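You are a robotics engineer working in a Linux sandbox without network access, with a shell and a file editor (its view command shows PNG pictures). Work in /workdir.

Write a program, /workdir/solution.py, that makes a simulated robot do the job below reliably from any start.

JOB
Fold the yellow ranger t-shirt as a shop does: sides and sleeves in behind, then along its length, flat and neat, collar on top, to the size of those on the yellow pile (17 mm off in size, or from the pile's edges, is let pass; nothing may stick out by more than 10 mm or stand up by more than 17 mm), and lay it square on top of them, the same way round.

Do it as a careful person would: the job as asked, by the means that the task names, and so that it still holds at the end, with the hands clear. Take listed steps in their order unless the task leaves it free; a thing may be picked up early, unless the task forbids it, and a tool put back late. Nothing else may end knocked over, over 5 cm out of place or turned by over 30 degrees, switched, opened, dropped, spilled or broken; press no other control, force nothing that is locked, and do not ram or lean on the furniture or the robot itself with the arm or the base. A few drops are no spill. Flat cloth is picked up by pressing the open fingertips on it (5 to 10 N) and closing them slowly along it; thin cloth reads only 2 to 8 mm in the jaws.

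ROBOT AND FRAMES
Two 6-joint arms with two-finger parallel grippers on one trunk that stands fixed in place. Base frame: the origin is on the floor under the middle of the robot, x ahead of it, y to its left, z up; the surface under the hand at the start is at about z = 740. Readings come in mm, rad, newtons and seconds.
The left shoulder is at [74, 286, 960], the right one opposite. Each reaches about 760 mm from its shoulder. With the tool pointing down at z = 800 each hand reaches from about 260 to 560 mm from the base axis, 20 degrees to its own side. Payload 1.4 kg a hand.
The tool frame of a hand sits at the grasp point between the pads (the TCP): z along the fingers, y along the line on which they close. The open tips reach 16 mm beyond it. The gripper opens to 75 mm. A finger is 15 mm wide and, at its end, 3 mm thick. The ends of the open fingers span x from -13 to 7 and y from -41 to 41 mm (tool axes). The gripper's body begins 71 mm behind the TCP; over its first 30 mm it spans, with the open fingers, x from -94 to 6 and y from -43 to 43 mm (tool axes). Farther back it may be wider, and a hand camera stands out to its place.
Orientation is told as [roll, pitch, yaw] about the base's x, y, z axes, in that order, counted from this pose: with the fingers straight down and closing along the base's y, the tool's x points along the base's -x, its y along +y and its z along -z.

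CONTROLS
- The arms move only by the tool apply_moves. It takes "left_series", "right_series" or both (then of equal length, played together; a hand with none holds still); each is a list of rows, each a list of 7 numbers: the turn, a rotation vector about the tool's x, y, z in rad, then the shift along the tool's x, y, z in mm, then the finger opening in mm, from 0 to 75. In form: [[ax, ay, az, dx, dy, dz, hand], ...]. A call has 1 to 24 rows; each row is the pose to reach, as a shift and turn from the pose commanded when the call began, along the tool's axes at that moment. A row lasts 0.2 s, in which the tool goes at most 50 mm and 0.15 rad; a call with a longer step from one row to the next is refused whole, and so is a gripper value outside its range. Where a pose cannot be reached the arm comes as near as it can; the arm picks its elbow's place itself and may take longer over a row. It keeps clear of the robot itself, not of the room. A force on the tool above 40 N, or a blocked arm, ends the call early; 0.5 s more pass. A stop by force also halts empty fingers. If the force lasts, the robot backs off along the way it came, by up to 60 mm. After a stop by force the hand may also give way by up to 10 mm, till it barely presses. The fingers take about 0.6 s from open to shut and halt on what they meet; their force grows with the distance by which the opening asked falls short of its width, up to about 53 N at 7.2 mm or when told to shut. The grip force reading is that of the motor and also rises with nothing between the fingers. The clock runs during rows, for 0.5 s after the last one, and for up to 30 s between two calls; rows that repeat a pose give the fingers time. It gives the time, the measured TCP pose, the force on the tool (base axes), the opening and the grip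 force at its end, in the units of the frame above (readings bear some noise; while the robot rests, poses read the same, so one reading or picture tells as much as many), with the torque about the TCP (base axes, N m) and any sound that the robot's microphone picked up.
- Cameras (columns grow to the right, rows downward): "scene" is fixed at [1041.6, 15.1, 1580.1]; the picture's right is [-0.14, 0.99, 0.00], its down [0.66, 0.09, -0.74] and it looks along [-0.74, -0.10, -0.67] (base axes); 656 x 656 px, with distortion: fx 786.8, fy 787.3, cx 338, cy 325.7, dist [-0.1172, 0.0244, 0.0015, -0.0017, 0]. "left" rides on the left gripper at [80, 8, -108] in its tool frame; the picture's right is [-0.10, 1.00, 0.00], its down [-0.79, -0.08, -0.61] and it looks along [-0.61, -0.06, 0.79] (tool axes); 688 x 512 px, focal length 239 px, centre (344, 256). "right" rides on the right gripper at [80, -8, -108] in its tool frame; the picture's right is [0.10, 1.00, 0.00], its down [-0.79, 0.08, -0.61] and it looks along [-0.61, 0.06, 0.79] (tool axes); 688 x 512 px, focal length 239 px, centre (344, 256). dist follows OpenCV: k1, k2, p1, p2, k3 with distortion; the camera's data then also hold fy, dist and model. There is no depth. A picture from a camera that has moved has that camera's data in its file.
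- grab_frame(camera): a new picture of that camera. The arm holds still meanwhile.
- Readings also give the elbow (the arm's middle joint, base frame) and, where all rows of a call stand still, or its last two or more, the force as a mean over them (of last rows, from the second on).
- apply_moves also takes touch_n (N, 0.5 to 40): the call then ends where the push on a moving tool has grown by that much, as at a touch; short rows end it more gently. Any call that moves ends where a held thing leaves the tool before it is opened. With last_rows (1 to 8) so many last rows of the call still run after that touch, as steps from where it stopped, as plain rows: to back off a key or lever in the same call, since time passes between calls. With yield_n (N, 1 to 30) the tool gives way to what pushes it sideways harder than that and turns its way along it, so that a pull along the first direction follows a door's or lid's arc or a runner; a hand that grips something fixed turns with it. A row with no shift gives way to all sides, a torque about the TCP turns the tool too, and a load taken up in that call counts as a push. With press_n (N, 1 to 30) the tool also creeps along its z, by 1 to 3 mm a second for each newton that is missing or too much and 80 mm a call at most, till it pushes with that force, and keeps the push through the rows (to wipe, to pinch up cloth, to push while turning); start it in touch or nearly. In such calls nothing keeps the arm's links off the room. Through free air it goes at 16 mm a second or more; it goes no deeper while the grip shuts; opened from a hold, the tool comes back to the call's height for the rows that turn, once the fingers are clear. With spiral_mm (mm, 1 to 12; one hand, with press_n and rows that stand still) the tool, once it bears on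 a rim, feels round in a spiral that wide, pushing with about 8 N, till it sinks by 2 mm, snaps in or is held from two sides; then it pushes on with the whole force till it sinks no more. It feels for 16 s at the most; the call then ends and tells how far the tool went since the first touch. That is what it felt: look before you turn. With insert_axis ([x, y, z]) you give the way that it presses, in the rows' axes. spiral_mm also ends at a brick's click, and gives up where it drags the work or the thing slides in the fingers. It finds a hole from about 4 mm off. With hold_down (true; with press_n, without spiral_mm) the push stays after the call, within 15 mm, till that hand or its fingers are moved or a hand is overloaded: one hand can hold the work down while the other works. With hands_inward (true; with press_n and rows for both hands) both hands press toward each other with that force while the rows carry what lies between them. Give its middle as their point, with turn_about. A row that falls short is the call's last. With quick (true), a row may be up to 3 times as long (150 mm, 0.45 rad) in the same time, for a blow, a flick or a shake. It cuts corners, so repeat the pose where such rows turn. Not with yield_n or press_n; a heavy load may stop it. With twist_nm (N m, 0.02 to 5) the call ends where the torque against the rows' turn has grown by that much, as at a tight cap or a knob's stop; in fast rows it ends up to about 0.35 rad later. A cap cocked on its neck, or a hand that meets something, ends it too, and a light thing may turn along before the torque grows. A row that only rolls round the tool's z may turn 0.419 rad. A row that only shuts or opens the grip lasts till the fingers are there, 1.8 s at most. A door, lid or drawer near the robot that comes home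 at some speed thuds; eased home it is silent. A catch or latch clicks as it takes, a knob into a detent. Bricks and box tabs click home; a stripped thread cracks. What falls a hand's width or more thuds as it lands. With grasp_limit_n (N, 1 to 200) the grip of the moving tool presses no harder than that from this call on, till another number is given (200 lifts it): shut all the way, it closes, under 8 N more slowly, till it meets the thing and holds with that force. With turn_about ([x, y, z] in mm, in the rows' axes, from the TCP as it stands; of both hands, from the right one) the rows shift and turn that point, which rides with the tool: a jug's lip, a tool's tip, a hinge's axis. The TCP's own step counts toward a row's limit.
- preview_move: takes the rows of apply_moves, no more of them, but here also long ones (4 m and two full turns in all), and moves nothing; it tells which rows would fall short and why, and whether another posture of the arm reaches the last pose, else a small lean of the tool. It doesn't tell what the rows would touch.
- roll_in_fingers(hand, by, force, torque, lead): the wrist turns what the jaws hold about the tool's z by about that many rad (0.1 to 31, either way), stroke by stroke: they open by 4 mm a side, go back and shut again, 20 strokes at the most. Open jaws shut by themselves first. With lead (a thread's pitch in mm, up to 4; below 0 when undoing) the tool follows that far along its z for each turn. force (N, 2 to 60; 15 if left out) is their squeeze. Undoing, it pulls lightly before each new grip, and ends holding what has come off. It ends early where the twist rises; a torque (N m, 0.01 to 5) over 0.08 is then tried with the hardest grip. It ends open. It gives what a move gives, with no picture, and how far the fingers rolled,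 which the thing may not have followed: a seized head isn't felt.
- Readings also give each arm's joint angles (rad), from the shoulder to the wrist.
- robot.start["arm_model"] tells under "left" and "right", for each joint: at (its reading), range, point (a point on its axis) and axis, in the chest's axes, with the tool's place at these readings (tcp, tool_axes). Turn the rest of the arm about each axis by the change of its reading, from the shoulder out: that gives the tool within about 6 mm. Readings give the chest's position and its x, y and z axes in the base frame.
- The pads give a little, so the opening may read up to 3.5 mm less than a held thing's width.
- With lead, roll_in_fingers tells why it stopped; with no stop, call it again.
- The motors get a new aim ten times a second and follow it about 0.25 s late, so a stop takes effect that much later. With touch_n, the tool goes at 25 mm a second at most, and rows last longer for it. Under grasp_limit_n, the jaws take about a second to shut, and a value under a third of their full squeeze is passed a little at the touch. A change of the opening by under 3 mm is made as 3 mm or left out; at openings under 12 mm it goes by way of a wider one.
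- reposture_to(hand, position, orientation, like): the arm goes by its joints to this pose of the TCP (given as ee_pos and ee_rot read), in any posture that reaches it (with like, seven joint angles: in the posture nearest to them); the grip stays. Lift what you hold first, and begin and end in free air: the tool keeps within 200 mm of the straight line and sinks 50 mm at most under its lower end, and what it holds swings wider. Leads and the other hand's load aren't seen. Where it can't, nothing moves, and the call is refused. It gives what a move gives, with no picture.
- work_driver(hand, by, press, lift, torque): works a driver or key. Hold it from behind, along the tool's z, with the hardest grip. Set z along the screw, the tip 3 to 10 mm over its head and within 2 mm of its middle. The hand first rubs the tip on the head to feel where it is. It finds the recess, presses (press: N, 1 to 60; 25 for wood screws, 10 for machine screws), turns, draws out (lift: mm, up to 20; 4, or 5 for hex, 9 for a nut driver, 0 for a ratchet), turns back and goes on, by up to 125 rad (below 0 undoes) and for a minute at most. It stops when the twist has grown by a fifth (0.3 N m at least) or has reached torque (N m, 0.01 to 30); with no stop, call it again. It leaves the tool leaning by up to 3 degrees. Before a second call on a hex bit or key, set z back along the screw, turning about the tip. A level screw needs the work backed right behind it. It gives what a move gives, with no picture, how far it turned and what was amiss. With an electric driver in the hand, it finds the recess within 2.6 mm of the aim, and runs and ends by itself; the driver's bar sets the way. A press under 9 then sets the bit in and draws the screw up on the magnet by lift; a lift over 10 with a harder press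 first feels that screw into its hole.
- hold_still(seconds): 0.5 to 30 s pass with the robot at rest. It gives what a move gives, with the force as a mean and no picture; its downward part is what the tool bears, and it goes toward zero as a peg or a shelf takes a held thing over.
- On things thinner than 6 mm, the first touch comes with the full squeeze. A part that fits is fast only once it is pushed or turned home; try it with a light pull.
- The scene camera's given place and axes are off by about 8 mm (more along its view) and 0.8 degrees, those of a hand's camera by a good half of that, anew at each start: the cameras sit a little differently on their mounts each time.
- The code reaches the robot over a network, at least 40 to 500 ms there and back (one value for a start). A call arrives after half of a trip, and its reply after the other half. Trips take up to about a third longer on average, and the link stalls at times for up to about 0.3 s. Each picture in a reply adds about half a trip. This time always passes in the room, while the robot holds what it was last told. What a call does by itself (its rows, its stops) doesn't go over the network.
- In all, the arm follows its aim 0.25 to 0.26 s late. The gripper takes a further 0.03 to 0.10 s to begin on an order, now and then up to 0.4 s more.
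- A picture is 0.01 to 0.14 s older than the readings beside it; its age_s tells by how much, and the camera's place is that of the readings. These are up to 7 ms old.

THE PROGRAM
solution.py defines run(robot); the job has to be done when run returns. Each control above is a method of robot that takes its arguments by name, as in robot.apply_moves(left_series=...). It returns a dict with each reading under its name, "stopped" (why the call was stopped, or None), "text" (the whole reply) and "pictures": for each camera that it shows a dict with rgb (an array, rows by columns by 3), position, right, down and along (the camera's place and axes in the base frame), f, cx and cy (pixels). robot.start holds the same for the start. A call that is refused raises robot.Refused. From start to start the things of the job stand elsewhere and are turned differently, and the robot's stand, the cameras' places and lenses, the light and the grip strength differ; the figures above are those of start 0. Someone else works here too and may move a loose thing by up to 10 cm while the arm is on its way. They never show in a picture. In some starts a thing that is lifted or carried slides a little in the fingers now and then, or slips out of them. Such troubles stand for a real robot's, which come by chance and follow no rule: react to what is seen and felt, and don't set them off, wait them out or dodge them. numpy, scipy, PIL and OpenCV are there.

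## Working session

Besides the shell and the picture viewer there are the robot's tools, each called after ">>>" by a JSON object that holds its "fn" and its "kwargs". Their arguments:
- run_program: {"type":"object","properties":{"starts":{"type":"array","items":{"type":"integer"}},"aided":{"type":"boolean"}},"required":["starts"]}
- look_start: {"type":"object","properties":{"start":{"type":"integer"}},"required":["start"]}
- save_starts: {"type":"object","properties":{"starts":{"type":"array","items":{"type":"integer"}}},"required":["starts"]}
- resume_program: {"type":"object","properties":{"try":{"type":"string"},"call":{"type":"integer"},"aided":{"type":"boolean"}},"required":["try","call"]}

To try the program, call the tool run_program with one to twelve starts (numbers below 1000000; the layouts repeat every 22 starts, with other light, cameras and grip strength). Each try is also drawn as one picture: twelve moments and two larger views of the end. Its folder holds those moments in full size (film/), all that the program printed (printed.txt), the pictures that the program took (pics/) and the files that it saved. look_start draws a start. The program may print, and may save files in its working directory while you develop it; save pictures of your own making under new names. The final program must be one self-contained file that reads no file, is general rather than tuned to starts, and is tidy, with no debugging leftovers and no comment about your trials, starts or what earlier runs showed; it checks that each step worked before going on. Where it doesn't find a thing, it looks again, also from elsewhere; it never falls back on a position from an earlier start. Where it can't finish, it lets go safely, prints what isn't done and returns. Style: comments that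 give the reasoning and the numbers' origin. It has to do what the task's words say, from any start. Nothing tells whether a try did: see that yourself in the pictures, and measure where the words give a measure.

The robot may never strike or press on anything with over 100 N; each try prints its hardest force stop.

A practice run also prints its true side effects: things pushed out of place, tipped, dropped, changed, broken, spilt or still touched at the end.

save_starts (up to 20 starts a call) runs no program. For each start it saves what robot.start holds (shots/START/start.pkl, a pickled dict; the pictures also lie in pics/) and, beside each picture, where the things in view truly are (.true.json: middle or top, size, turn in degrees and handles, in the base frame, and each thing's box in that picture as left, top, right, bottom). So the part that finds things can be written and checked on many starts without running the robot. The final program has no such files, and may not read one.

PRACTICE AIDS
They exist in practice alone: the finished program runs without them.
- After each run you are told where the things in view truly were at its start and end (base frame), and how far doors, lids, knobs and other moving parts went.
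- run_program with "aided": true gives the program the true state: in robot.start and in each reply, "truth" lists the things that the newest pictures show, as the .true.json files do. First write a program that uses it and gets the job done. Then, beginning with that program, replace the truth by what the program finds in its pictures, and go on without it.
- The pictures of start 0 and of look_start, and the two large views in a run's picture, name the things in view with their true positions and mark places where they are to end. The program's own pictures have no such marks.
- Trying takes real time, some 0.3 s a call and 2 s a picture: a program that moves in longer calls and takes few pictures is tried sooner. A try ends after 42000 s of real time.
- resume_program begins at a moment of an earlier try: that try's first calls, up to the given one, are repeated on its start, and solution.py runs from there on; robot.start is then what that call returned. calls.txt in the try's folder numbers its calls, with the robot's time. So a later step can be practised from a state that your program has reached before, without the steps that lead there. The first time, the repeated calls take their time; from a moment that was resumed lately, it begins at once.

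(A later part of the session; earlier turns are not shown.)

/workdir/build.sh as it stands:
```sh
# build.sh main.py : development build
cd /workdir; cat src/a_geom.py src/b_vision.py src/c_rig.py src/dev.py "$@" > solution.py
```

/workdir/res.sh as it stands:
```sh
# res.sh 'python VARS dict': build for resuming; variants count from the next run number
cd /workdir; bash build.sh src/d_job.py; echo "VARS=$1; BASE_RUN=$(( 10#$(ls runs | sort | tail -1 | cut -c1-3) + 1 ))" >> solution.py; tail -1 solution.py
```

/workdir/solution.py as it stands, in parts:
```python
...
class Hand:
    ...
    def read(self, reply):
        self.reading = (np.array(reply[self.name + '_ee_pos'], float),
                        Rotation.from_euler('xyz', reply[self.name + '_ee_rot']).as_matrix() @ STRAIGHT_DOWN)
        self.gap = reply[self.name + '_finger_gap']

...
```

```bash
cd /workdir; sed -n 218,335p src/d_job.py
```

```text
                break
        else:
            raise Failed('the turned shirt is not to be seen')
        self.shirt = shirt
        # A finger may hide part of the crease, so the points nearest to each end are taken.
        self.crease = np.array([-np.median(crease[np.argsort(abs(crease[:, 0] - a))[:45], 1]) for a in (70, 340)])
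        self.sleeve_tip = sleeve[sleeve[:, 1] > sleeve[:, 1].max() - 4].mean(0)
        out_of_shape = cKDTree(q).query(SPREAD.points[SPREAD.points[:, 1] > 30])[0].max()
        D.say('after S', shirt, 'seen', seen, 'first', np.round(self.crease), 'tip', self.sleeve_tip.round(), 'OUT', round(out_of_shape))  #dev
        return out_of_shape

    def turn_over(self):
        """Pick the shirt up along one fold line and lay it down on its face: that side ends behind."""
        rig, grips = self.rig, self.approach_shirt()
        side, hem_hand, collar_hand = self.side, self.hem_hand, self.collar_hand
        # The near hand leans out of the way of the other arm.
        k, aside = grips[hem_hand], side * self.shirt.v * rad(35)
        self.pinch_up(hem_hand, k, 46)
        rig.go({hem_hand: [hem_hand.station(hem_hand.key[:2], TABLE + 15, k[3], k[4:] + aside)]})
        k = grips[collar_hand]
        rig.jump(collar_hand, collar_hand.station(k[:2], TABLE + 60, k[3], k[4:]))
        self.pinch_up(collar_hand, k, 46)
        self.lay_face_down(grips, -side * self.shirt.v, aside)
        # Small wrinkles are pulled out by the later folds. The limit eases as the tries run out.
        limits = (24, 32, 45)
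        limits = D.var('REDO', limits)  #dev
        for tries, limit in enumerate(limits):
            if tries:
                self.lay_again()
            if self.measure_turned() < limit and (abs(self.crease - 92) < 28).all():
                return
        raise Failed('the shirt did not come to lie flat on its face')

    def lay_again(self):
        """Hang the turned shirt up by its crease, so that its wrinkles fall out, and lay it down anew."""
        rig, shirt, back = self.rig, self.shirt, self.side * self.shirt.v
        edges = {hand: shirt.at(a, -self.side * b)
                 for hand, a, b in zip((self.hem_hand, self.collar_hand), (40, 380), self.crease)}

        def stations(inside, heights):
            return {hand: hand.station(edge + inside * back, heights[hand], shirt.angle) for hand, edge in edges.items()}

        # The crease lies too far out for a level pinch, so two fingertips draw it nearer first.
        rig.bring(stations(20, dict.fromkeys(edges, TABLE + 60)))
        heights = rig.touch_down(stations(20, dict.fromkeys(edges, TABLE + 3)), load=10, opening=13)
        rig.go({hand: [k] for hand, k in stations(125, heights).items()}, speed=120)
        rig.go({hand: [k] for hand, k in stations(115, dict.fromkeys(edges, TABLE + 60)).items()})
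        grips = {}
        for hand, edge in edges.items():
            edge = edge + 100 * back
            edge = edge - (rig.view(hand).edge_beyond(edge, -back, TABLE + 2, reach=60) or 0) * back
            D.say('edge', hand.name, (edge - edges[hand]) @ back)  #dev
            k = hand.station(edge + 6 * back, TABLE + 1, shirt.angle, back * rad(3), level=True)
            self.pinch_up(hand, k, 38, back)
            grips[hand] = moved(k, 19 * back)
        self.lay_face_down(grips, back, 0)

    def fold_second_side(self):
        """Fold the near side and its sleeve over the back, to the width of the pile's shirts."""
        rig, side, shirt, tip = self.rig, self.side, self.shirt, self.sleeve_tip
        out = side * shirt.v
        folds = np.clip(FOLDED[1] - self.crease + [-1, 2], 84, 110)
        edges = {self.hem_hand: shirt.at(35, side * 166), self.collar_hand: shirt.at(tip[0] - 10, side * (tip[1] - 8))}
        held, yaws = {}, {self.hem_hand: shirt.angle, self.collar_hand: shirt.angle - side * np.pi}
        rig.bring({hand: hand.station(edge - 10 * out, TABLE + 60, yaws[hand]) for hand, edge in edges.items()})
        for hand, edge in edges.items():
            offset = rig.view(hand).edge_beyond(edge, out, TABLE)
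            D.say('edge', hand.name, offset)  #dev
            # No more than 30 mm of the edge go into the jaws: so short a piece springs flat again.
            held[hand] = edge + ((offset or 0) - 30) * out
            self.pinch_up(hand, hand.station(held[hand] + 20 * out, TABLE, yaws[hand], level=True), 40, -out, least=1.5)
        ways = {}
        # Each hand goes over a flattened half circle round the fold, so that the cloth stays slack.
        for (hand, xy), fold, rest in zip(held.items(), folds, (4, 9)):
            a, b = shirt.local(xy) * [1, side]
            radius = b - fold
            ways[hand] = [hand.station(shirt.at(a, side * (fold + radius * np.cos(np.pi * s) + 4 * s)),
                                       TABLE + rest * s + (0.6 * radius + 8) * np.sin(np.pi * s), yaws[hand])
                          for s in np.linspace(0.2, 1, 8)]
        rig.go(ways, speed=120)
        rig.release(rig.hands, -out, sweep=22)

    def swing_round(self):
        """Slide the strip round under two fingertips, till the collar points at the robot."""
        rig, side = self.rig, self.side
        strip = self.measure_strip()
        D.name('B')  #dev
        # The cloth lags some 10 degrees behind the fingers.
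        angle, lag = rad(186) * side, rad(10) * side
        goal = np.array([460, max(38 + 7 * side, self.work_y - 22)])

        def ends(s, heights):
            now = Frame(strip.at(215, 0) * (1 - s) + goal * s, strip.angle + (angle - strip.angle) * s)
            stretch = 4 * min(4 * s, 1)
            collar, hem = self.collar_hand, self.hem_hand
            return {collar: collar.station(now.at(160 + stretch, 0), heights[collar], now.angle - side * np.pi,
                                           (0, -side * rad(15) * s)),
                    hem: hem.station(now.at(-180 - stretch, 0), heights[hem],
                                     strip.angle - side * np.pi / 2 + (angle - strip.angle) * 0.7 * s)}

        stations = ends(0, {self.collar_hand: TABLE + 6, self.hem_hand: TABLE + 2})
        rig.bring({hand: moved(k, z=60) for hand, k in stations.items()})
        heights = rig.touch_down(stations, load=10, opening=13)
        steps = [ends(s, heights) for s in np.linspace(0.1, 1, 10)]
        rig.go({hand: [step[hand] for step in steps] for hand in rig.hands}, speed=120)
        rig.go({hand: [hand.within_reach(moved(hand.key, z=70))] for hand in rig.hands})
        self.shirt = Frame(goal - 215 * unit(angle - lag), angle - lag)

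    def fold_in_half(self):
        """Take the shoulders and lay them over onto the hem."""
        rig = self.rig
        strip = self.measure_strip()
        D.name('R')  #dev
        ahead = wrap(strip.angle - np.pi)
        across = {hand: -hand.side * (np.clip(abs(strip.side_at(380, -hand.side)), strip.width / 2 - 8, 100) - 16)
                  for hand in rig.hands}

        def station(hand, a, z, level=False, wider=20, tilt=0):
```

```bash
cd /workdir; cat src/a_geom.py src/c_rig.py
```

```text
import re
from itertools import product, takewhile

import cv2
import numpy as np
from scipy import ndimage
from scipy.optimize import least_squares
from scipy.spatial import cKDTree
from scipy.spatial.transform import Rotation
from scipy.stats import theilslopes

# Lengths are mm and angles rad, in the base frame. A place on the shirt is
# (a, b): a from the hem toward the collar, b to the left of the middle line.
# With both sides in, the shirt is a "strip"; folded in half as well, a "packet".

HANDS = ('left', 'right')
SIDE = {'left': 1, 'right': -1}
UP = np.array([0, 0, 1.0])
TABLE = 743.0       # height of the fingertips on one flat shirt on the table
PILE_TOP = 802.0    # three folded shirts of 21 mm on the table
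FOLDED = np.array([229.0, 189.0])   # length and width of a shirt on the pile
PRINT_AT = -27.5    # a pile shirt's print, from its middle toward the collar
FOLD_LINE = 100     # b of the first fold: half the folded width, and 5 for the bend
HELD_AT = 150       # a packet is carried this far from its fold, just short of the hem under it

# Half the outline of the spread shirt, from the middle of the hem round to the
# back of the neck, measured in the hand cameras' pictures.
HALF_SHIRT = np.array([(0, 0), (0, 166.4), (264, 167), (248, 204), (342, 264), (399, 166),
                       (438, 66), (450, 55), (441, 39), (436, 14), (435, 0)], float)
SHIRT = np.vstack([HALF_SHIRT[1:], (HALF_SHIRT[1:-1] * [1, -1])[::-1]])

rad = np.radians


class Failed(Exception):
    """A step did not work and cannot be made good."""


# ------------------------------------------------------------------ geometry

def unit(angle):
    return np.array([np.cos(angle), np.sin(angle)])


def perp(u):
    return np.array([-u[1], u[0]])


def bearing(u):
    return np.arctan2(u[1], u[0])


def wrap(angle):
    return (angle + np.pi) % (2 * np.pi) - np.pi


def norm(x):
    return np.linalg.norm(x, axis=-1)


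def turn(vector):
    """Rotation matrix of a rotation vector."""
    return cv2.Rodrigues(np.asarray(vector, float))[0]


def turn_vector(matrix):
    return Rotation.from_matrix(matrix).as_rotvec()


class Frame:
    """An origin and a direction in the table's plane."""

    def __init__(self, origin, angle):
        self.origin, self.angle = np.array(origin, float), float(angle)
        self.u = unit(angle)
        self.v = perp(self.u)

    def at(self, a, b):
        return self.origin + a * self.u + b * self.v

    def local(self, points):
        return (points - self.origin) @ np.array([self.u, self.v]).T

    def world(self, points):
        return self.origin + points @ np.array([self.u, self.v])

    def __repr__(self): return '(%.0f,%.0f %.1f)' % (*self.origin, np.degrees(self.angle))  #dev


def between(start, end, share):
    """The frame part of the way along the circular arc from one frame to another."""
    swing = wrap(end.angle - start.angle)
    chord = Frame((0, 0), (share - 1) * swing / 2).world(end.origin - start.origin)
    length = share * np.sinc(share * swing / 2 / np.pi) / np.sinc(swing / 2 / np.pi)
    return Frame(start.origin + length * chord, start.angle + share * swing)


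# ---------------------------------------------------------------- kinematics
# A "station" of a hand is [x, y, z, yaw, lean x, lean y]: the point between the
# fingertips, the hand's turn about the vertical, and the angle and direction in
# which the fingers point away from straight down. Stations interpolate linearly.
# The link lengths and joint ranges are those of robot.start["arm_model"].

STRAIGHT_DOWN = np.diag([-1.0, 1, -1])
TIPS = np.array([-1.0, 0, 16])          # between the fingertips, in tool axes
WRIST = np.array([-44.1, 0, -166.3])    # where the last two axes meet, in tool axes
BASE = {hand: np.array([60.0, 300 * SIDE[hand]]) for hand in HANDS}   # first axes
BEAM_EDGE = np.array([165.0, 845])      # x and z of the trunk's upper front edge
UPPER_ARM, FOREARM, WRIST_LINK, SHOULDER_OUT, SHOULDER_Z = 264.0, 252.2, 74.0, 20.0, 960.0


def pose_of(k):
    R = turn([k[5], -k[4], 0]) @ turn([0, 0, k[3]]) @ STRAIGHT_DOWN
    return k[:3] - R @ TIPS, R


def station_of(p, R, yaw_near=0.0):
    z = R[:, 2]
    across = max(norm(z[:2]), 1e-9)
    lean = z[:2] / across * np.arctan2(across, -z[2])
    yaw = bearing((turn([lean[1], -lean[0], 0]).T @ R @ STRAIGHT_DOWN)[:, 0])
    return np.r_[p + R @ TIPS, yaw_near + wrap(yaw - yaw_near), lean]


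def moved(k, xy=(0, 0), z=0.0):
    return k + np.r_[xy, z, 0, 0, 0]


def posture(hand, p, R):
    """Elbow-up solution: the arm's stretch, its joint angles, their axes and points on these."""
    wrist, z = p + R @ WRIST, R[:, 2]
    azimuth = bearing(wrist[:2] - BASE[hand])
    out, across = np.r_[unit(azimuth), 0], np.r_[perp(unit(azimuth)), 0]
    link = z - (z @ across) * across
    link /= norm(link)
    shoulder = np.r_[BASE[hand], SHOULDER_Z] + SHOULDER_OUT * out
    pitch_point = wrist - WRIST_LINK * link
    span = pitch_point - shoulder
    stretch = norm(span)
    at_shoulder = np.arccos(np.clip((UPPER_ARM**2 + stretch**2 - FOREARM**2) / (2 * UPPER_ARM * stretch), -1, 1))
    at_elbow = np.arccos(np.clip((UPPER_ARM**2 + FOREARM**2 - stretch**2) / (2 * UPPER_ARM * FOREARM), -1, 1))
    q2 = np.arctan2(span @ out, span[2]) - at_shoulder
    q3 = np.pi - at_elbow + 0.24        # the forearm is cranked by 0.24 rad
    q4 = np.arctan2(link @ out, link[2]) % (2 * np.pi) - q2 - q3
    swing = np.cross(across, link)
    q6 = np.arctan2(np.cross(swing, R[:, 0]) @ z, swing @ R[:, 0])
    elbow = shoulder + UPPER_ARM * (np.sin(q2) * out + np.cos(q2) * UP)
    return (stretch, np.array([azimuth, q2, q3, q4, np.arcsin(z @ across), q6]),
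            np.array([UP, across, across, across, swing, z]),
            np.array([shoulder - SHOULDER_OUT * out, shoulder, elbow, pitch_point, wrist, wrist]))


def displaced(p, R, axes, points, error):
    """The tool's pose when the joints stand off their readings by small offsets.

    The readings are trimmed so that a hand that points straight down in front of its
    shoulder is where it reads: a fixed shift cancels the wrist's offsets there."""
    spin = axes * error[:6, None]
    trim = error[13:16] - error[3:6] @ TRIMMED[3:]
    return p + np.cross(spin, p - points).sum(0) + trim, turn(spin.sum(0)) @ R


def tool_travel(p, R):
    """How the tool of the left arm moves with each joint, in mm a rad."""
    axes, points = posture('left', p, R)[2:]
    return np.cross(axes, p - points)


TRIMMED = tool_travel(np.array([400.0, 300, 780]), STRAIGHT_DOWN)


# -------------------------------------------------------------------- motion

class Hand:
    """One arm: its latest readings, its errors, and the station it was last sent to."""

    def __init__(self, name, start):
        self.name, self.side, self.error = name, SIDE[name], NO_ERROR
        self.read(start)
        p, R = self.reading
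        place, axes = camera_pose(start['pictures'][name])
        self.mount = (R.T @ (place - p), R.T @ axes)
        self.key, self.opening = station_of(p, R), 75.0

    def read(self, reply):
        self.reading = (np.array(reply[self.name + '_ee_pos'], float),
                        Rotation.from_euler('xyz', reply[self.name + '_ee_rot']).as_matrix() @ STRAIGHT_DOWN)
        self.gap = reply[self.name + '_finger_gap']

    def true_pose(self, p, R):
        return displaced(p, R, *posture(self.name, p, R)[2:], self.error)

    def command(self, k):
        """The pose to ask for, so that the hand truly gets to the station."""
        p, R = pose_of(k)
        return displaced(p, R, *posture(self.name, p, R)[2:], -self.error)

    def recalibrate(self, error):
        asked = self.command(self.key)
        self.error = error
        self.key = station_of(*self.true_pose(*asked), self.key[3])

    def where(self):
        return station_of(*self.true_pose(*self.reading), self.key[3])

    def joints(self, k):
        """The joint readings at a station, as the robot counts them."""
        q = posture(self.name, *self.command(k))[1]
        return [-self.side * q[0], q[1], 0.0, q[2], q[3], np.pi / 2 + self.side * q[4], -self.side * q[5]]

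    def slack(self, k):
        """How far a station is inside the arm's limits, about in rad; negative if outside."""
        stretch, q, _, _ = posture(self.name, *self.command(k))
        return min((502 - stretch) / 200, q[1] + 1.4, 2.95 - q[2], 1.48 - abs(q[3]), 1.98 - abs(q[5]))

    def clearance(self, k):
        """How far the camera and the wrist stay from the beam that carries the arms, on slack's scale."""
        p, R = self.command(k)
        return min(norm(np.maximum((p + R @ point)[[0, 2]] - BEAM_EDGE, 0)) - radius
                   for point, radius in ((self.mount[0], 32), (WRIST, 58))) / 200

    def ease(self, stations):
        return min(min(self.slack(k), self.clearance(k)) for k in stations)

    def first_in_reach(self, stations):
        tried = []
        for k in stations:
            tried.append((self.slack(k), k))
            if tried[-1][0] >= 0:
                break
        return max(tried, key=lambda t: t[0])[1]

    def outward(self, xy):
        return unit(bearing(xy - BASE[self.name]))

    def station(self, xy, z, yaw, lean=(0, 0), level=False):
        """The station with the least extra lean, outward or inward, that brings it into reach.

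        With level, the hand leans only about its closing line, so that both tips
        stay at one height, as a pinch needs."""
        out = self.outward(np.array(xy))
        if level:
            out = unit(yaw) * np.sign(unit(yaw) @ out)
        return self.first_in_reach(np.r_[xy, z, yaw, lean + extra * out]
                                   for extra in sorted(np.arange(-0.6, 0.8 if level else 1.1, 0.04), key=abs))

    def within_reach(self, k):
        return self.station(k[:2], k[2], k[3], k[4:])


class Rig:
    """Both arms, moved from station to station."""

    def __init__(self, robot):
        self.robot = robot
        self.left, self.right = self.hands = [Hand(name, robot.start) for name in HANDS]
        self.reply = robot.start  #dev

    def other(self, hand):
        return self.left if hand is self.right else self.right

    def take_in(self, reply):
        for hand in self.hands:
            hand.read(reply)
        self.reply = reply  #dev
        return reply

    def jump(self, hand, k):
        """Go by the joints through free air, or straight if the robot finds no such way."""
        if hand.slack(k) < -0.1:
            D.say('UNREACHABLE', hand.name, k.round(2), hand.slack(k))  #dev
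            raise Failed('the %s hand cannot reach its place' % hand.name)
        p, R = hand.command(k)
        try:
            # The hand's errors hold only for the posture that they were measured in.
            reply = self.take_in(self.robot.reposture_to(
                hand=hand.name, position=p.tolist(), like=[float(q) for q in hand.joints(k)],
                orientation=Rotation.from_matrix(R @ STRAIGHT_DOWN).as_euler('xyz').tolist()))
            hand.key = k.copy()
            if reply['stopped'] and norm((hand.where() - k)[:3]) > 30:
                hand.key = hand.where()
                raise Failed('the %s arm was stopped on its way' % hand.name)
            D.note(self, [hand])  #dev
            if norm(np.array(self.reply[hand.name + '_joint angles']) - hand.joints(k)) > 0.3: D.say('POSTURE', self.reply[hand.name + '_joint angles'], np.round(hand.joints(k), 2))  #dev
        except self.robot.Refused as e:
            D.say('REFUSED jump', hand.name, k.round(2), hand.slack(k), e)  #dev
            self.go({hand: [k]})

    def bring(self, stations):
        """Bring both hands to their stations after a look, the looking hand first, as it is in the other's way."""
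        for hand in self.right, self.left:
            self.jump(hand, stations[hand])

    def play(self, rows, **options):
        """Run rows of (station, opening) for each hand; False if the robot stopped them."""
        count = len(next(iter(rows.values())))
        for first in range(0, count, 24):
            series = {}
            for hand, path in rows.items():
                p0, R0 = hand.command(hand.key)
                poses = [(*hand.command(k), opening) for k, opening in path[first:first + 24]]
                series[hand.name + '_series'] = [
                    [*turn_vector(R0.T @ R).tolist(), *(R0.T @ (p - p0)).tolist(), float(opening)]
                    for p, R, opening in poses]
                if min(hand.slack(k) for k, _ in path[first:first + 24:2]) < -0.04: D.bad(hand, path)  #dev
            reply = self.take_in(self.robot.apply_moves(**series, **options))
            if 'press_n' in options and not hasattr(D, 'seen'): D.seen = 1; open('reply.txt', 'w').write(reply['text'])  #dev
            row = re.search(r'row (\d+)', reply['stopped'] or '')
            last = min(count, first + (int(row.group(1)) if row else 24)) - 1
            for hand, path in rows.items():
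                hand.key, hand.opening = path[last][0].copy(), path[last][1]
            D.note(self, rows)  #dev
            astray = [hand for hand in rows if reply['stopped'] or (
                hand.name + ' hand out of reach' in reply['text'] and norm((hand.where() - hand.key)[:3]) > 15)]
            for hand in astray:
                hand.key = hand.where()
            # Cloth that settles in the jaws is also reported as lost, so then the
            # move goes on, and the caller checks the grip afterwards.
            if reply['stopped'] and ('left the tool' not in reply['stopped'] or options):
                return False
            if reply['stopped'] or (astray and last < count - 1):
                return self.go({hand: [k for k, _ in path[last + (not reply['stopped']):]] for hand, path in rows.items()},
                               opening={hand: path[-1][1] for hand, path in rows.items()}, **options)
        return True

    def go(self, ways, speed=150, opening=None, dwell=0, **options):
        """Move through each hand's list of stations, all hands in step."""
        ways = {hand: np.array([hand.key, *way]) for hand, way in ways.items()}
        need = 1e-3
        for way in ways.values():
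            poses = [pose_of(k) for k in way]
            # A row lasts 0.2 s and may go 50 mm and 0.15 rad; a margin is kept.
            need = np.maximum(need, [max(norm(q - p) / min(0.2 * speed, 40), norm(turn_vector(R.T @ S)) / 0.12)
                                     for (p, R), (q, S) in zip(poses, poses[1:])])
        marks = np.r_[0, np.cumsum(need)]
        times = np.r_[np.linspace(0, marks[-1], int(np.ceil(marks[-1])) + 1)[1:], [marks[-1]] * dwell]
        rows = {}
        for hand, way in ways.items():
            width = hand.opening if opening is None else opening[hand] if isinstance(opening, dict) else opening
            rows[hand] = [(np.array([np.interp(t, marks, x) for x in way.T]), width) for t in times]
        return self.play(rows, **options)

    def park(self, hand):
        """High up and to its own side, out of the other hand's way and view."""
        k = hand.station((300, 430 * hand.side), 1010, rad(-30 * hand.side))
        if norm((hand.key - k)[:3]) > 40:
            self.jump(hand, k)

    def view(self, hand):
        reply = self.robot.grab_frame(camera=hand.name)
        D.keep(self, hand, reply)  #dev
        return View(hand, reply['pictures'][hand.name])

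    def look(self, hand, xy, yaw, distance=440, z=TABLE, alone=True):
        """A picture of a place from as nearly straight above as the arm reaches."""
        if alone:
            self.park(self.other(hand))
        # The middle of the part of the picture that the fingers leave free.
        sight = np.array([-np.sin(rad(11)), 0, np.cos(rad(11))])

        def aimed(tilt):
            k = np.r_[0, 0, 0, yaw, tilt * hand.outward(xy) - rad(11) * unit(yaw)]
            p, R = pose_of(k)
            k[:3] = np.r_[xy, z] - distance * R @ sight - R @ hand.mount[0] - p
            return k

        self.jump(hand, hand.first_in_reach(map(aimed, sorted(np.arange(-0.4, 1.0, 0.04), key=abs))))
        if hand.opening < 75:
            self.play({hand: [(hand.key, 75.0)] * 2})
        return self.view(hand)

    def pinch(self, grips, opening, anchor=np.zeros(2), press=7, step=0):
        """Press the open tips on the cloth at the stations, from above, and gather the cloth between them.

        The finger on the side of anchor stays where it is while the other comes to it.
        With a step, that finger stands so many mm higher than the other, on thick cloth.
        Two hands pinch together only as mirror images, as they share the push's axis."""
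        self.go({hand: [moved(k, z=30), moved(k, z=12)] for hand, k in grips.items()}, opening=opening)
        # Most of what the joints' friction leaves over is taken out on the last stretch.
        low = {}
        for hand, k in grips.items():
            miss = np.clip((hand.key - hand.where())[:3], -10, 10)
            low[hand] = moved(k, 0.8 * miss[:2], 3 + 0.5 * miss[2])
        self.go({hand: [k] for hand, k in low.items()})
        # A leaning hand skids along its lean as the soft joints give, so it pushes against that.
        axes = {hand: np.r_[-0.7 * k[4:], -1] for hand, k in low.items()}
        axis = np.mean([hand.command(k)[1].T @ axes[hand] for hand, k in low.items()], 0)
        push = dict(press_n=press, insert_axis=(axis / norm(axis)).tolist())
        self.play({hand: [(k, opening)] * 3 for hand, k in low.items()}, **push)
        # Steps of some mm close slowly; under 12 mm the gripper can only be shut outright.
        widths = [*np.linspace(opening, 13, round((opening - 13) / (5 if step else 7)) + 1)[1:], 0, 0]

        def closing(k, i, width):
            # Over a step, the hand rolls so that both tips stay down as they near each other.
            # The tiny shuffle keeps the tool moving, so that the push is kept up.
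            roll = np.arctan2(step, max(width, 16)) - np.arctan2(step, opening)
            return k + np.r_[anchor * (opening - width) / 2 + 0.7 * (i % 2 == 0) * unit(k[3]), 0, 0, anchor * roll], width

        D.zs = [round(hand.where()[2]) for hand in grips]  #dev
        pressed = self.play({hand: [closing(k, i, width) for i, width in enumerate(widths)] for hand, k in low.items()}, **push)
        D.zs += [round(hand.where()[2]) for hand in grips]  #dev
        if not pressed or max(hand.gap for hand in grips) > 12:
            self.play({hand: [(hand.key, 0)] * 2 for hand in grips})
        # The push has sunk the commanded pose by some 30 mm, the arm being soft.
        self.go({hand: [moved(hand.key, -36 * axis[:2], 36) if pressed else moved(hand.key, z=8)]
                 for hand, axis in axes.items()})
        for hand, axis in axes.items():
            if pressed:
                hand.key[:3] += (hand.key[2] - hand.where()[2] - 4) * axis
            D.say('PINCH', hand.name, 'op', opening, 'gap', hand.gap)  #dev

    def touch_down(self, stations, load, opening, depth=22):
        """Sink past the expected touch, then ease back to load mm beyond it; gives that height."""
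        self.go({hand: [moved(k, z=10)] for hand, k in stations.items()}, opening=opening)
        self.go({hand: [moved(k, z=-depth)] for hand, k in stations.items()}, speed=45)
        heights = {hand: hand.where()[2] - load for hand in stations}
        self.go({hand: [moved(k, z=heights[hand] - k[2])] for hand, k in stations.items()})
        return heights

    def release(self, hands, away, sweep, opening=28):
        """Let pinched cloth go so that its standing ridge falls over toward away.

        The finger on that side opens while the other stays; then that one strokes the ridge over."""
        rows = {}
        for hand in hands:
            side = pose_of(hand.key)[1][:, 1]
            side = side * np.sign(side[:2] @ away)
            side[2] = max(side[2], 0)
            rows[hand] = [(moved(hand.key, side[:2] * width / 2, side[2] * width / 2), width)
                          for width in (opening / 2, opening)]
        self.play(rows)
        self.go({hand: [hand.station(hand.key[:2] + away * sweep * share, hand.key[2] + rise, hand.key[3], hand.key[4:])
                        for share, rise in ((0.5, 5), (1, 10), (1, 40), (0.5, 80))] for hand in hands}, speed=130)
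```

```bash
cd /workdir; cat src/b_vision.py src/dev.py; cat dev/sum.sh dev/q.sh dev/lg.sh
```

```text
# -------------------------------------------------------------------- vision

def colour_masks(rgb):
    """The smoothed picture, and where it shows cloth and bare table.

    Yellow cloth and its green print lack blue, which tells them from the grey
    table in any light; orange wood lacks green as well."""
    image = cv2.GaussianBlur(rgb.astype(np.float32), (0, 0), 0.8) + 2
    r, g, b = np.moveaxis(image, 2, 0)
    cloth = (b < 0.62 * g) & (g > 0.66 * r) & (g > 30)
    cloth = cv2.morphologyEx(cloth.astype(np.uint8), cv2.MORPH_OPEN, np.ones((3, 3), np.uint8)) > 0
    bare = (b > 0.7 * g) & (g > 0.75 * np.median(g[cloth] if cloth.any() else g))
    return image, cloth, bare


def cloth_edges(image, cloth):
    """Sub-pixel points where cloth borders on bare table, and their outward normals."""
    contours, _ = cv2.findContours(cloth.astype(np.uint8), cv2.RETR_EXTERNAL, cv2.CHAIN_APPROX_NONE)
    steps = np.arange(-4, 4.1, 0.5)
    points, normals = [np.zeros((0, 2))], [np.zeros((0, 2))]
    for contour in contours:
        if cv2.contourArea(contour) < 300:
            continue
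        line = ndimage.gaussian_filter1d(contour[:, 0].astype(float), 2, axis=0, mode='wrap')
        along = np.roll(line, -2, 0) - np.roll(line, 2, 0)
        out = along[:, ::-1] * [-1, 1] / (norm(along)[:, None] + 1e-9)
        probe = line[:, None] + steps[:, None] * out[:, None]
        g, b = (ndimage.map_coordinates(image[..., c], [probe[..., 1], probe[..., 0]], order=1, mode='nearest')
                for c in (1, 2))
        yellow = g - b
        inner, outer = yellow[:, :3].mean(1), yellow[:, -3:].mean(1)
        # Outside must lie table, not the picture's border or a dark finger.
        good = (((probe > 1) & (probe < np.array(cloth.shape[::-1]) - 2)).all((1, 2))
                & (g[:, -1] > 0.62 * g[:, 0]) & (b[:, -1] > 0.66 * g[:, -1]) & (inner - outer > 12))
        share = np.clip((yellow - outer[:, None]) / (inner - outer + 1e-6)[:, None], 0, 1)
        points.append((line + (share.sum(1) * 0.5 - 3.8)[:, None] * out)[good])
        normals.append(out[good])
    return np.vstack(points), np.vstack(normals)


class View:
    """One picture of a hand camera, with what is needed to lay it onto a level plane."""

    def __init__(self, hand, picture):
        self.hand = hand
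        self.focal, self.centre = picture['f'], np.array([picture['cx'], picture['cy']])
        place, axes = camera_pose(picture)
        R = axes @ hand.mount[1].T
        self.tool = (place - R @ hand.mount[0], R)
        self.joints = posture(hand.name, *self.tool)[2:]
        self.image, self.cloth, self.bare = colour_masks(picture['rgb'])
        self.edge, self.outward = cloth_edges(self.image, self.cloth)

    def camera(self, error=None):
        """Place, axes and focal length of the camera, put right by the hand's errors."""
        e = self.hand.error if error is None else error
        p, R = displaced(*self.tool, *self.joints, e)
        return (p + R @ (self.hand.mount[0] + e[6:9]), R @ self.hand.mount[1] @ turn(e[9:12]),
                self.focal * (1 + e[12]))

    def on_plane(self, pixels, z, error=None):
        place, axes, focal = self.camera(error)
        rays = np.c_[(pixels - self.centre) / focal, np.ones(len(pixels))] @ axes.T
        return place[:2] + rays[:, :2] * ((z - place[2]) / np.minimum(rays[:, 2], -1e-3))[:, None]

    def pixels(self, xy, z):
        place, axes, focal = self.camera()
        q = (np.concatenate([xy, np.full_like(xy[..., :1], z)], -1) - place) @ axes
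        return q[..., :2] / np.maximum(q[..., 2:], 1) * focal + self.centre

    def sample(self, layer, xy, z):
        at = self.pixels(xy, z).astype(np.float32)
        return cv2.remap(layer.astype(np.float32), at[..., 0], at[..., 1], cv2.INTER_LINEAR)

    def outline(self, z):
        """The cloth's edge on the plane z: points, outward normals and a pixel's size in mm."""
        points = self.on_plane(self.edge, z)
        along = self.on_plane(self.edge + self.outward[:, ::-1] * [-1, 1], z) - points
        out = self.on_plane(self.edge + self.outward, z) - points
        normals = along[:, ::-1] * [-1, 1] / (norm(along)[:, None] + 1e-9)
        size = (normals * out).sum(1)
        return points, normals * np.sign(size)[:, None], np.abs(size)

    def edge_beyond(self, xy, outward, z, reach=30):
        """How far the cloth's edge lies from a point in the direction outward, or None."""
        points, normals, _ = self.outline(z)
        ahead, aside = Frame(xy, bearing(outward)).local(points).T
        near = (abs(ahead) < reach) & (abs(aside) < 7) & (normals @ outward > 0.3)
        return float(np.median(ahead[near])) if near.sum() >= 4 else None

    def print_middle(self, xy, z):
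        """The middle of the green print within a folded shirt's reach of a point, or None."""
        grid = xy + 2.0 * np.stack(np.mgrid[-70:71, -70:71], -1)
        green = self.sample(self.cloth & (self.image[..., 1] > 1.1 * self.image[..., 0]), grid, z) > 0.5
        return grid[green].mean(0) if green.sum() > 150 else None

    def fingertips(self):
        """Pixels of the two wide-open fingertips, or None."""
        light = self.image[..., :2].max(2)
        tips = []
        for x, y in np.round(self.tip_pixels(NO_ERROR)).astype(int):
            patch = light[y - 22:y + 40, x - 25:x + 26]
            dark, bright = np.percentile(patch, [8, 70])
            labels, count = ndimage.label(patch < dark + 0.35 * (bright - dark))
            if bright < 1.4 * dark or not labels[-1].any():
                return None
            rows, columns = np.nonzero(labels == np.bincount(labels[-1][labels[-1] > 0]).argmax())
            if rows.min() == 0:
                return None
            tips.append([x - 25 + columns[rows <= rows.min() + 2].mean(), y - 22 + rows.min()])
        return np.array(tips)

    def tip_pixels(self, error):
        q = (OPEN_TIPS - self.hand.mount[0] - error[6:9]) @ (self.hand.mount[1] @ turn(error[9:12]))
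        return q[:, :2] / q[:, 2:] * self.focal * (1 + error[12]) + self.centre


# The corners of the open fingertips that stand highest in the picture, in tool axes.
OPEN_TIPS = np.array([[3.0, -39.3, 16], [3.0, 39.3, 16]])

# Spread of a hand's errors: six joint offsets, the camera's shift and turn on its
# mount, its focal length, and a shift of the whole arm. They follow the stated
# tolerances: degrees in the wrist, millimetres and half a degree for the camera.
ERROR_SPREAD = np.r_[rad([0.8, 0.4, 0.5, 2.7, 1.5, 2.4]), 3, 3, 6, rad([0.3] * 3), 0.01, 2, 4, 2]
NO_ERROR = np.zeros(len(ERROR_SPREAD))


def camera_pose(picture):
    u, _, vt = np.linalg.svd(np.array([picture['right'], picture['down'], picture['along']]).T)
    return np.array(picture['position'], float), u @ vt


class Template:
    """An outline, clockwise seen from above, as dense points with outward normals."""

    def __init__(self, corners):
        points, normals = [], []
        for a, b in zip(corners, np.roll(corners, -1, 0)):
            count = max(1, int(norm(b - a)))
            points.append(a + ((np.arange(count) + 0.5) / count)[:, None] * (b - a))
            normals.append(np.tile(perp(b - a) / norm(b - a), (count, 1)))
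        self.corners, self.points, self.normals = corners, np.vstack(points), np.vstack(normals)
        # Normals count in the match, so that an edge is not taken for the one that faces it.
        self.tree = cKDTree(np.c_[self.points, 15 * self.normals])

    def match(self, frame, points, normals):
        """For edge points: the distance to the outline, and its nearest points and normals."""
        distance, index = self.tree.query(np.c_[frame.local(points), 15 * frame.local(normals + frame.origin)])
        return distance, self.points[index], self.normals[index]

    def fit(self, frame, points, normals, reach=(60, 40, 25, 15, 12, 12)):
        """Pull the frame onto the edge points; also gives the share of the outline that is seen there."""
        for limit in reach:
            distance, near, facing = self.match(frame, points, normals)
            use = distance < limit
            if use.sum() < 30:
                return frame, 0.0
            q, n = frame.local(points[use]), facing[use]
            gap = ((q - near[use]) * n).sum(1)
            weight = 1 / np.sqrt(1 + (4 * gap / limit)**2)
            lever = (q[:, 0] * n[:, 1] - q[:, 1] * n[:, 0]) / 200
            A = np.c_[n, lever] * weight[:, None]
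            da, db, swing = np.linalg.solve(A.T @ A + 0.3 * np.eye(3), A.T @ (gap * weight))
            frame = Frame(frame.at(da, db), frame.angle + swing / 200)
        return frame, float(np.mean(cKDTree(frame.local(points)).query(self.points)[0] < 8))

    def agreement(self, frame, points, normals):
        """The share of the edge points near the outline that lie right on it."""
        distance = self.match(frame, points, normals)[0]
        return float(np.sum(distance < 10) / max(np.sum(distance < 40), 30))

    def search(self, views, z, ignore=()):
        """The frame in which the outline best covers cloth and is ringed by table; and a score, 1 at best."""
        cell, corner, size = 8.0, np.array([-200.0, -1100]), 93
        grid = corner + cell * np.stack(np.mgrid[:170, :250], -1)
        evidence = np.zeros(grid.shape[:2], np.float32)
        for view in views:
            evidence += view.sample(view.cloth.astype(int) - view.bare, grid, z)
        evidence = np.clip(evidence, -1, 1)
        for polygon in ignore:
            cv2.fillPoly(evidence, [np.round((polygon - corner) / cell)[:, ::-1].astype(np.int32)], 0)
        middle, best = self.points.mean(0), (-1, None)
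        for angle in rad(np.arange(-180, 180, 6)):
            inside = np.zeros((size, size), np.float32)
            polygon = Frame((size // 2, size // 2), angle).world((self.corners - middle) / cell)
            cv2.fillPoly(inside, [np.round(polygon[:, ::-1]).astype(np.int32)], 1)
            kernel = 2 * inside - cv2.dilate(inside, np.ones((9, 9), np.uint8))
            score = cv2.filter2D(evidence, -1, kernel, borderType=cv2.BORDER_CONSTANT) / np.abs(kernel).sum()
            i = np.unravel_index(score.argmax(), score.shape)
            if score[i] > best[0]:
                best = (score[i], Frame(Frame(grid[i], angle).at(*-middle), angle))
        return best[1], float(best[0])


def calibrate(views, shirt):
    """Fit the shirt's frame and both hands' errors to all pictures of the spread shirt.

    The readings are off by degrees, which is centimetres on the table. The shirt is
    a flat target of known outline, and the fingertips show how each camera is mounted."""
    hands = list({view.hand.name: view.hand for view in views}.values())
    tips = [view.fingertips() for view in views]
    for limit in (70, 35, 18, 12):
        matches = []
        for view in views:
            points, normals, size = (x[::3] for x in view.outline(TABLE))
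            distance, near, facing = SPREAD.match(shirt, points, normals)
            use = (distance < limit) & (size < 8)
            matches.append((view.edge[::3][use], near[use], facing[use], size[use]))

        def unpack(x):
            return Frame(x[:2], x[2] / 200), {h.name: e * ERROR_SPREAD for h, e in zip(hands, x[3:].reshape(len(hands), -1))}

        def residuals(x):
            frame, errors = unpack(x)
            parts = []
            for view, tip, (pixels, near, facing, size) in zip(views, tips, matches):
                error = errors[view.hand.name]
                gap = ((frame.local(view.on_plane(pixels, TABLE, error)) - near) * facing).sum(1) / (size + 0.7)
                # Neighbouring edge points share their errors, hence the small weight.
                parts.append(0.4 * gap / (1 + (8 * gap / limit)**2)**0.25)
                if tip is not None:
                    parts.append(np.tanh((view.tip_pixels(error) - tip).ravel() / 15) * 7)
            return np.concatenate(parts + [x[3:]])

        x = np.r_[shirt.origin, shirt.angle * 200, np.concatenate([h.error / ERROR_SPREAD for h in hands])]
        shirt, errors = unpack(least_squares(residuals, x, max_nfev=6).x)
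        for hand in hands:
            hand.recalibrate(errors[hand.name])
    return shirt


class Oblong(Frame):
    """A roughly oblong outline. The frame sits in the middle of its rear edge."""

    def __init__(self, points, normals, angle):
        # Four times the normals' direction is the same on all four sides.
        angle += np.angle(np.exp(4j * (np.arctan2(normals[:, 1], normals[:, 0]) - angle)).sum()) / 4
        for _ in range(3):
            frame = Frame((0, 0), angle)
            q, n = frame.local(points), frame.local(normals)
            sides = [q[n @ facing > 0.8] for facing in ((-1, 0), (1, 0), (0, 1), (0, -1))]
            if min(map(len, sides)) < 15:
                raise Failed('the cloth does not show four edges')
            slopes = [theilslopes(*side[::max(1, len(side) // 60)].T[::-1])[0] for side in sides[2:]]
            angle += np.mean(slopes)
        rear, front, left, right = (np.median(side[:, i // 2]) for i, side in enumerate(sides))
        super().__init__(frame.at(rear, (left + right) / 2), frame.angle)
        self.length, self.width = front - rear, left - right
        self.points, self.normals = self.local(points), n
        self.middle = Frame(self.at(self.length / 2, 0), self.angle)

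    def side_at(self, a, side):
        """Where the left (side 1) or the right (side -1) edge runs at a."""
        near = (abs(self.points[:, 0] - a) < 30) & (side * self.normals[:, 1] > 0.7)
        return np.median(self.points[near, 1]) if near.sum() > 4 else side * self.width / 2

    def __repr__(self): return Frame.__repr__(self) + ' %.0f x %.0f' % (self.length, self.width)  #dev


SPREAD = Template(SHIRT)
ON_PILE = Template(np.array([(-1, 1), (1, 1), (1, -1), (-1, -1)]) * FOLDED / 2)


import os, pickle, time, sys, traceback
class Dev:
    def __init__(s):
        s.log=open('log.txt','w'); s.t0=time.time(); s.pics=[]; s.t=0; s.truth=None; s.pile=None; s.P={}
        m=re.search(r'start(\d+)',os.getcwd()); s.start=int(m.group(1)) if m else -1
    def say(s,*a): print('%5.1f w%4d'%(s.t,time.time()-s.t0),*a,file=s.log,flush=True)
    def who(s):
        n=[]; f=sys._getframe(2)
        while f and len(n)<2:
            if f.f_code.co_name not in('play','go','view','note','keep','<listcomp>','look'): n.append(f.f_code.co_name)
            f=f.f_back
        return '/'.join(n[::-1])
    def note(s,rig,hs):
        r=rig.reply; s.t=r['t']; f=lambda a:','.join('%d'%x for x in np.round(a))
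        s.say(s.who(),'|',' | '.join('%s %s e %s F %s g %.1f'%(h.name[0],f(h.where()[:3]),f((h.where()-h.key)[:3]),f(r[h.name+'_wrist_force']),h.gap) for h in hs),(r['stopped'] or '')[:70],[l[:110] for l in r['text'].split('\n') if 'short' in l or 'sound' in l] or '')
    def keep(s,rig,hand,r,name=None,cam=None):
        cam=cam or hand.name; p=dict(r['pictures'][cam]); name=name or s.who().split('/')[-1]
        p['raw']={k:v for k,v in p.items() if k!='rgb'}; p['error']=hand.error.copy(); p['mount']=hand.mount; p['truth']=r.get('truth'); p['key']=hand.key.copy()
        if cam!='scene':
            v=View.__new__(View); v.hand=hand; v.focal=p['f']; c,A=camera_pose(p); R=A@hand.mount[1].T; v.tool=(c-R@hand.mount[0],R); v.joints=posture(hand.name,*v.tool)[2:]
            c,A,f=v.camera(); p.update(position=c,right=A[:,0],down=A[:,1],along=A[:,2],f=f)
        s.pics.append((name,cam,p)); pickle.dump(s.pics,open('pics.pkl','wb'))
        for t in r.get('truth') or []:
            if 'ranger' in t['name']: s.truth=t
            if 'folded' in t['name'] and t['centre'][2]>785: s.pile=t
            if 'folded' in t['name']: s.P[int((t['centre'][2]-740)//21)]=t
    def shot(s,rig,name,*cams):
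        for c in cams: s.keep(rig,rig.left if c=='left' else rig.right,rig.robot.grab_frame(camera=c),name,c)
        s.tell(name)
    def name(s,name):
        if name=='H': s.piles('home')
        s.pics[-1]=(name,)+s.pics[-1][1:]; pickle.dump(s.pics,open('pics.pkl','wb')); s.tell(name)
    def tell(s,name):
        t=s.truth; f=lambda a:str(np.array(a).astype(int).tolist()).replace(' ','')
        if t: s.say('TRUE',name,'top',t['top_z'],'c',f(t['centre']),'own',f(t['own_corners']),'neck',f(t['neck']),'hd',s.heading(t),'sides',f(s.sides(t)),'cor',f(np.array(t['corners'])[:,:2]),'pile',s.pile and (f(s.pile['centre']),s.pile['yaw']+90))
    def sides(s,t):
        c=np.array(t['corners'])[:,:2]; c=np.roll(c,-int(np.argmin(c.sum(1))),0); return norm(np.roll(c,-1,0)-c)
    def heading(s,t):
        c=np.array(t['corners'])[:,:2]; e=np.roll(c,-1,0)-c; return round(np.degrees(np.angle(((e[:,0]+1j*e[:,1])**4).sum())/4),1)
    def bad(s,hand,path):
        k=min((k for k,_ in path),key=hand.slack); st,q,_,_=posture(hand.name,*hand.command(k)); v=[(502-st)/200,q[1]+1.4,2.95-q[2],1.48-abs(q[3]),1.98-abs(q[5])]
        s.say('PATH slack',hand.name[0],round(min(v),2),'s2346'[int(np.argmin(v))],k[:3].round(),np.degrees(k[3:]).round())
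    def rear(s,rig,Q=None,plan=None):
        if s.truth is None: s.pile={'centre':[0,0],'yaw':0}; return plan
        t=s.truth; h=np.array(t['own_corners'])[:2,:2]; f=Frame((h.mean(0)+np.array(t['neck'][:2]))/2,bearing(h[0]-h[1]))
        if Q is not None: s.q=f.local(Q)
        return f.world(s.q)
    K=0.35
    def true_pile(s): return Frame(Frame(s.pile['centre'][:2],rad(s.pile['yaw']+90)).at(-111,0),rad(s.pile['yaw']+90))
    def true_packet(s,near):
        c=np.array(s.truth['corners'])[:,:2]; h=rad(s.heading(s.truth)); h=near+wrap(4*(h-near))/4; f=Frame((0,0),h); q=f.local(c); a=np.sort(q[:,0]); b=np.sort(q[:,1])
        return Frame(f.at(a[:2].mean(),b.mean()),h),a[2:].mean()-a[:2].mean(),b[2:].mean()-b[:2].mean()
    def piles(s,name):
        if len(s.P)<3: return
        f=Frame(s.P[0]['centre'][:2],rad(s.P[0]['yaw']+90)); s.say('PILE',name,f,*[(*f.local(np.array(s.P[i]['centre'][:2])).round().astype(int).tolist(),int(s.P[i]['yaw']-s.P[0]['yaw'])) for i in(1,2)])
    def rel(s):
        if s.truth is None: return
        N=s.true_pile(); t,l,w=s.true_packet(N.angle); s.say('REL nose',N.local(t.origin).round(),'neck',N.local(np.array(s.truth['neck'][:2])).round(),'turn',round(np.degrees(t.angle-N.angle),1),'size',round(l),round(w),'top',s.truth['top_z'])
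    def placed(s,job,name):
        pile=job.pile; hand=job.rig.right; job.rig.look(hand,pile.middle.origin,pile.angle+rad(75),370,PILE_TOP+14)
        s.pics[-1][2].update(pile=dict(pile.__dict__,middle=pile.middle.origin),packet=dict(job.packet.__dict__,middle=0)); s.name(name); s.rel()
        job.rig.go({hand:[hand.within_reach(moved(hand.key,-75*hand.outward(hand.key[:2])))]}); job.rig.view(hand); s.pics[-1]=(name+'2',)+s.pics[-1][1:]; pickle.dump(s.pics,open('pics.pkl','wb'))
    def begin(s,robot,job):
        s.V=s.start//22; old,s.first=s.resume(robot); s.job=old or job; return s.job
    def skip(s,step):
        n=step.__name__
        if s.first and n!=s.first: return True
        s.first=None
        if n in STEPS: s.save(s.job,n)
    def pick(s,*a): return a[s.V%len(a)]
    def save(s,job,step):
        F=lambda f:(type(f).__name__,{k:v for k,v in f.__dict__.items() if k!='middle'}); d={k:(('F',)+F(v) if isinstance(v,Frame) else ('H',v.name) if isinstance(v,Hand) else ('V',v)) for k,v in job.__dict__.items() if k not in('rig','views','first_views')}
        pickle.dump((d,[dict(h.__dict__) for h in job.rig.hands],s.t),open('state_%s.pkl'%step,'wb')); s.say('STATE',step)
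    def resume(s,robot):
        t0=robot.start['t']
        if t0<5: return None,None
        import glob
        f=[f for f in sorted(glob.glob('/workdir/runs/*_start%d/state_*.pkl'%s.start)) if abs(pickle.load(open(f,'rb'))[2]-t0)<0.06][0]; s.say('RESUMED',f); s.t=t0
        d,hs,t=pickle.load(open(f,'rb')); job=Job.__new__(Job); rig=job.rig=Rig.__new__(Rig); rig.robot=robot; rig.reply=robot.start; rig.hands=[]
        for x in hs: h=Hand.__new__(Hand); h.__dict__=x; rig.hands.append(h)
        rig.left,rig.right=rig.hands; job.views=job.first_views=[]; s.V=int(re.search(r'(\d+)_start',os.getcwd()).group(1))-BASE_RUN
        for k,v in d.items():
            if v[0]=='F': C=globals()[v[1]]; x=C.__new__(C); x.__dict__=v[2]; x.middle=Frame(x.at(getattr(x,'length',0)/2,0),x.angle)
            else: x=getattr(rig,v[1]) if v[0]=='H' else v[1]
            setattr(job,k,x)
        step=f.split('state_')[1][:-4]
        return job,step
    def var(s,name,default):
        v=VARS.get(name); v=default if v is None else v[s.V%len(v)]
        if name in VARS and name not in('STOP','Y','U'): s.say('VAR',name,v)
        return v
VARS={}; BASE_RUN=0; STEPS=['turn_over','fold_second_side','swing_round','fold_in_half','bring_pile_near','lay_on_pile','pat_flat','put_pile_back']
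D=Dev()
b=$1; for d in /workdir/runs/${b}_start*; do s=${d##*start}; echo -n "$s L$((s%22)): "; grep -h "packet (\|PINCH\|REL\|stopped\|Failed:\|Error\|TRUE [BH] \| side -\?1 \|held" $d/log.txt | grep -v "in row . (.*left the tool\|left the tool" | sed -E 's/^ *[0-9.]+ w *[0-9]+ //; s/^side (-?1).*/s\1/; s/TRUE (.) top ([0-9]+).*/\1\2/; s/PINCH (.).* op [0-9]+ gap /\1/; s/packet \(.* (.*)\)/pk \1/; s/.*(stopped).{11}.*: (.{14}).*/\1 \2/; s/REL/\n  REL/; s/\.([] ])/\1/g; s/  +/ /g; s/\[ /[/g' | awk '/REL/{n++; if(n==2)next} NF' | tr '\n' ';' ; echo; done
# q.sh run... : compact truth and pinch lines
for r in "$@"; do echo "== $r"; grep -h "TRUE\|PINCH\|REL\|VAR\|stopped\|Failed\|Error\|AT \|PATH\|OUT" /workdir/runs/${r}*/log.txt | sed -E 's/^ *[0-9.]+ w *[0-9]+ //; s/ c \[.* hd / hd /; s/ cor .*//; s/TRUE //' | cut -c1-150; done
# lg.sh run pattern n : compact log lines from the pattern on
grep -A$3 -m1 "$2" /workdir/runs/$1/log.txt | sed -E 's/^ *([0-9.]+) w *[0-9]+ /\1 /; s/run\/[a-z_]*//; s/[a-z_]*\/([a-z_]*) \|/\1/; s/ \((right|left) hand\): the force.*//; s/ cor .*//' | cut -c1-${4:-170}
```

```bash
cd /workdir; bash res.sh "{'REDO':[(24,32,45),(24,32,45),(-1,32,45)]}"; python3 -c "import ast;ast.parse(open('solution.py').read())"; df -h . | tail -1
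```

```text
VARS={'REDO':[(24,32,45),(24,32,45),(-1,32,45)]}; BASE_RUN=44
/dev/vda        252G  8.3G   73G  11% /
```

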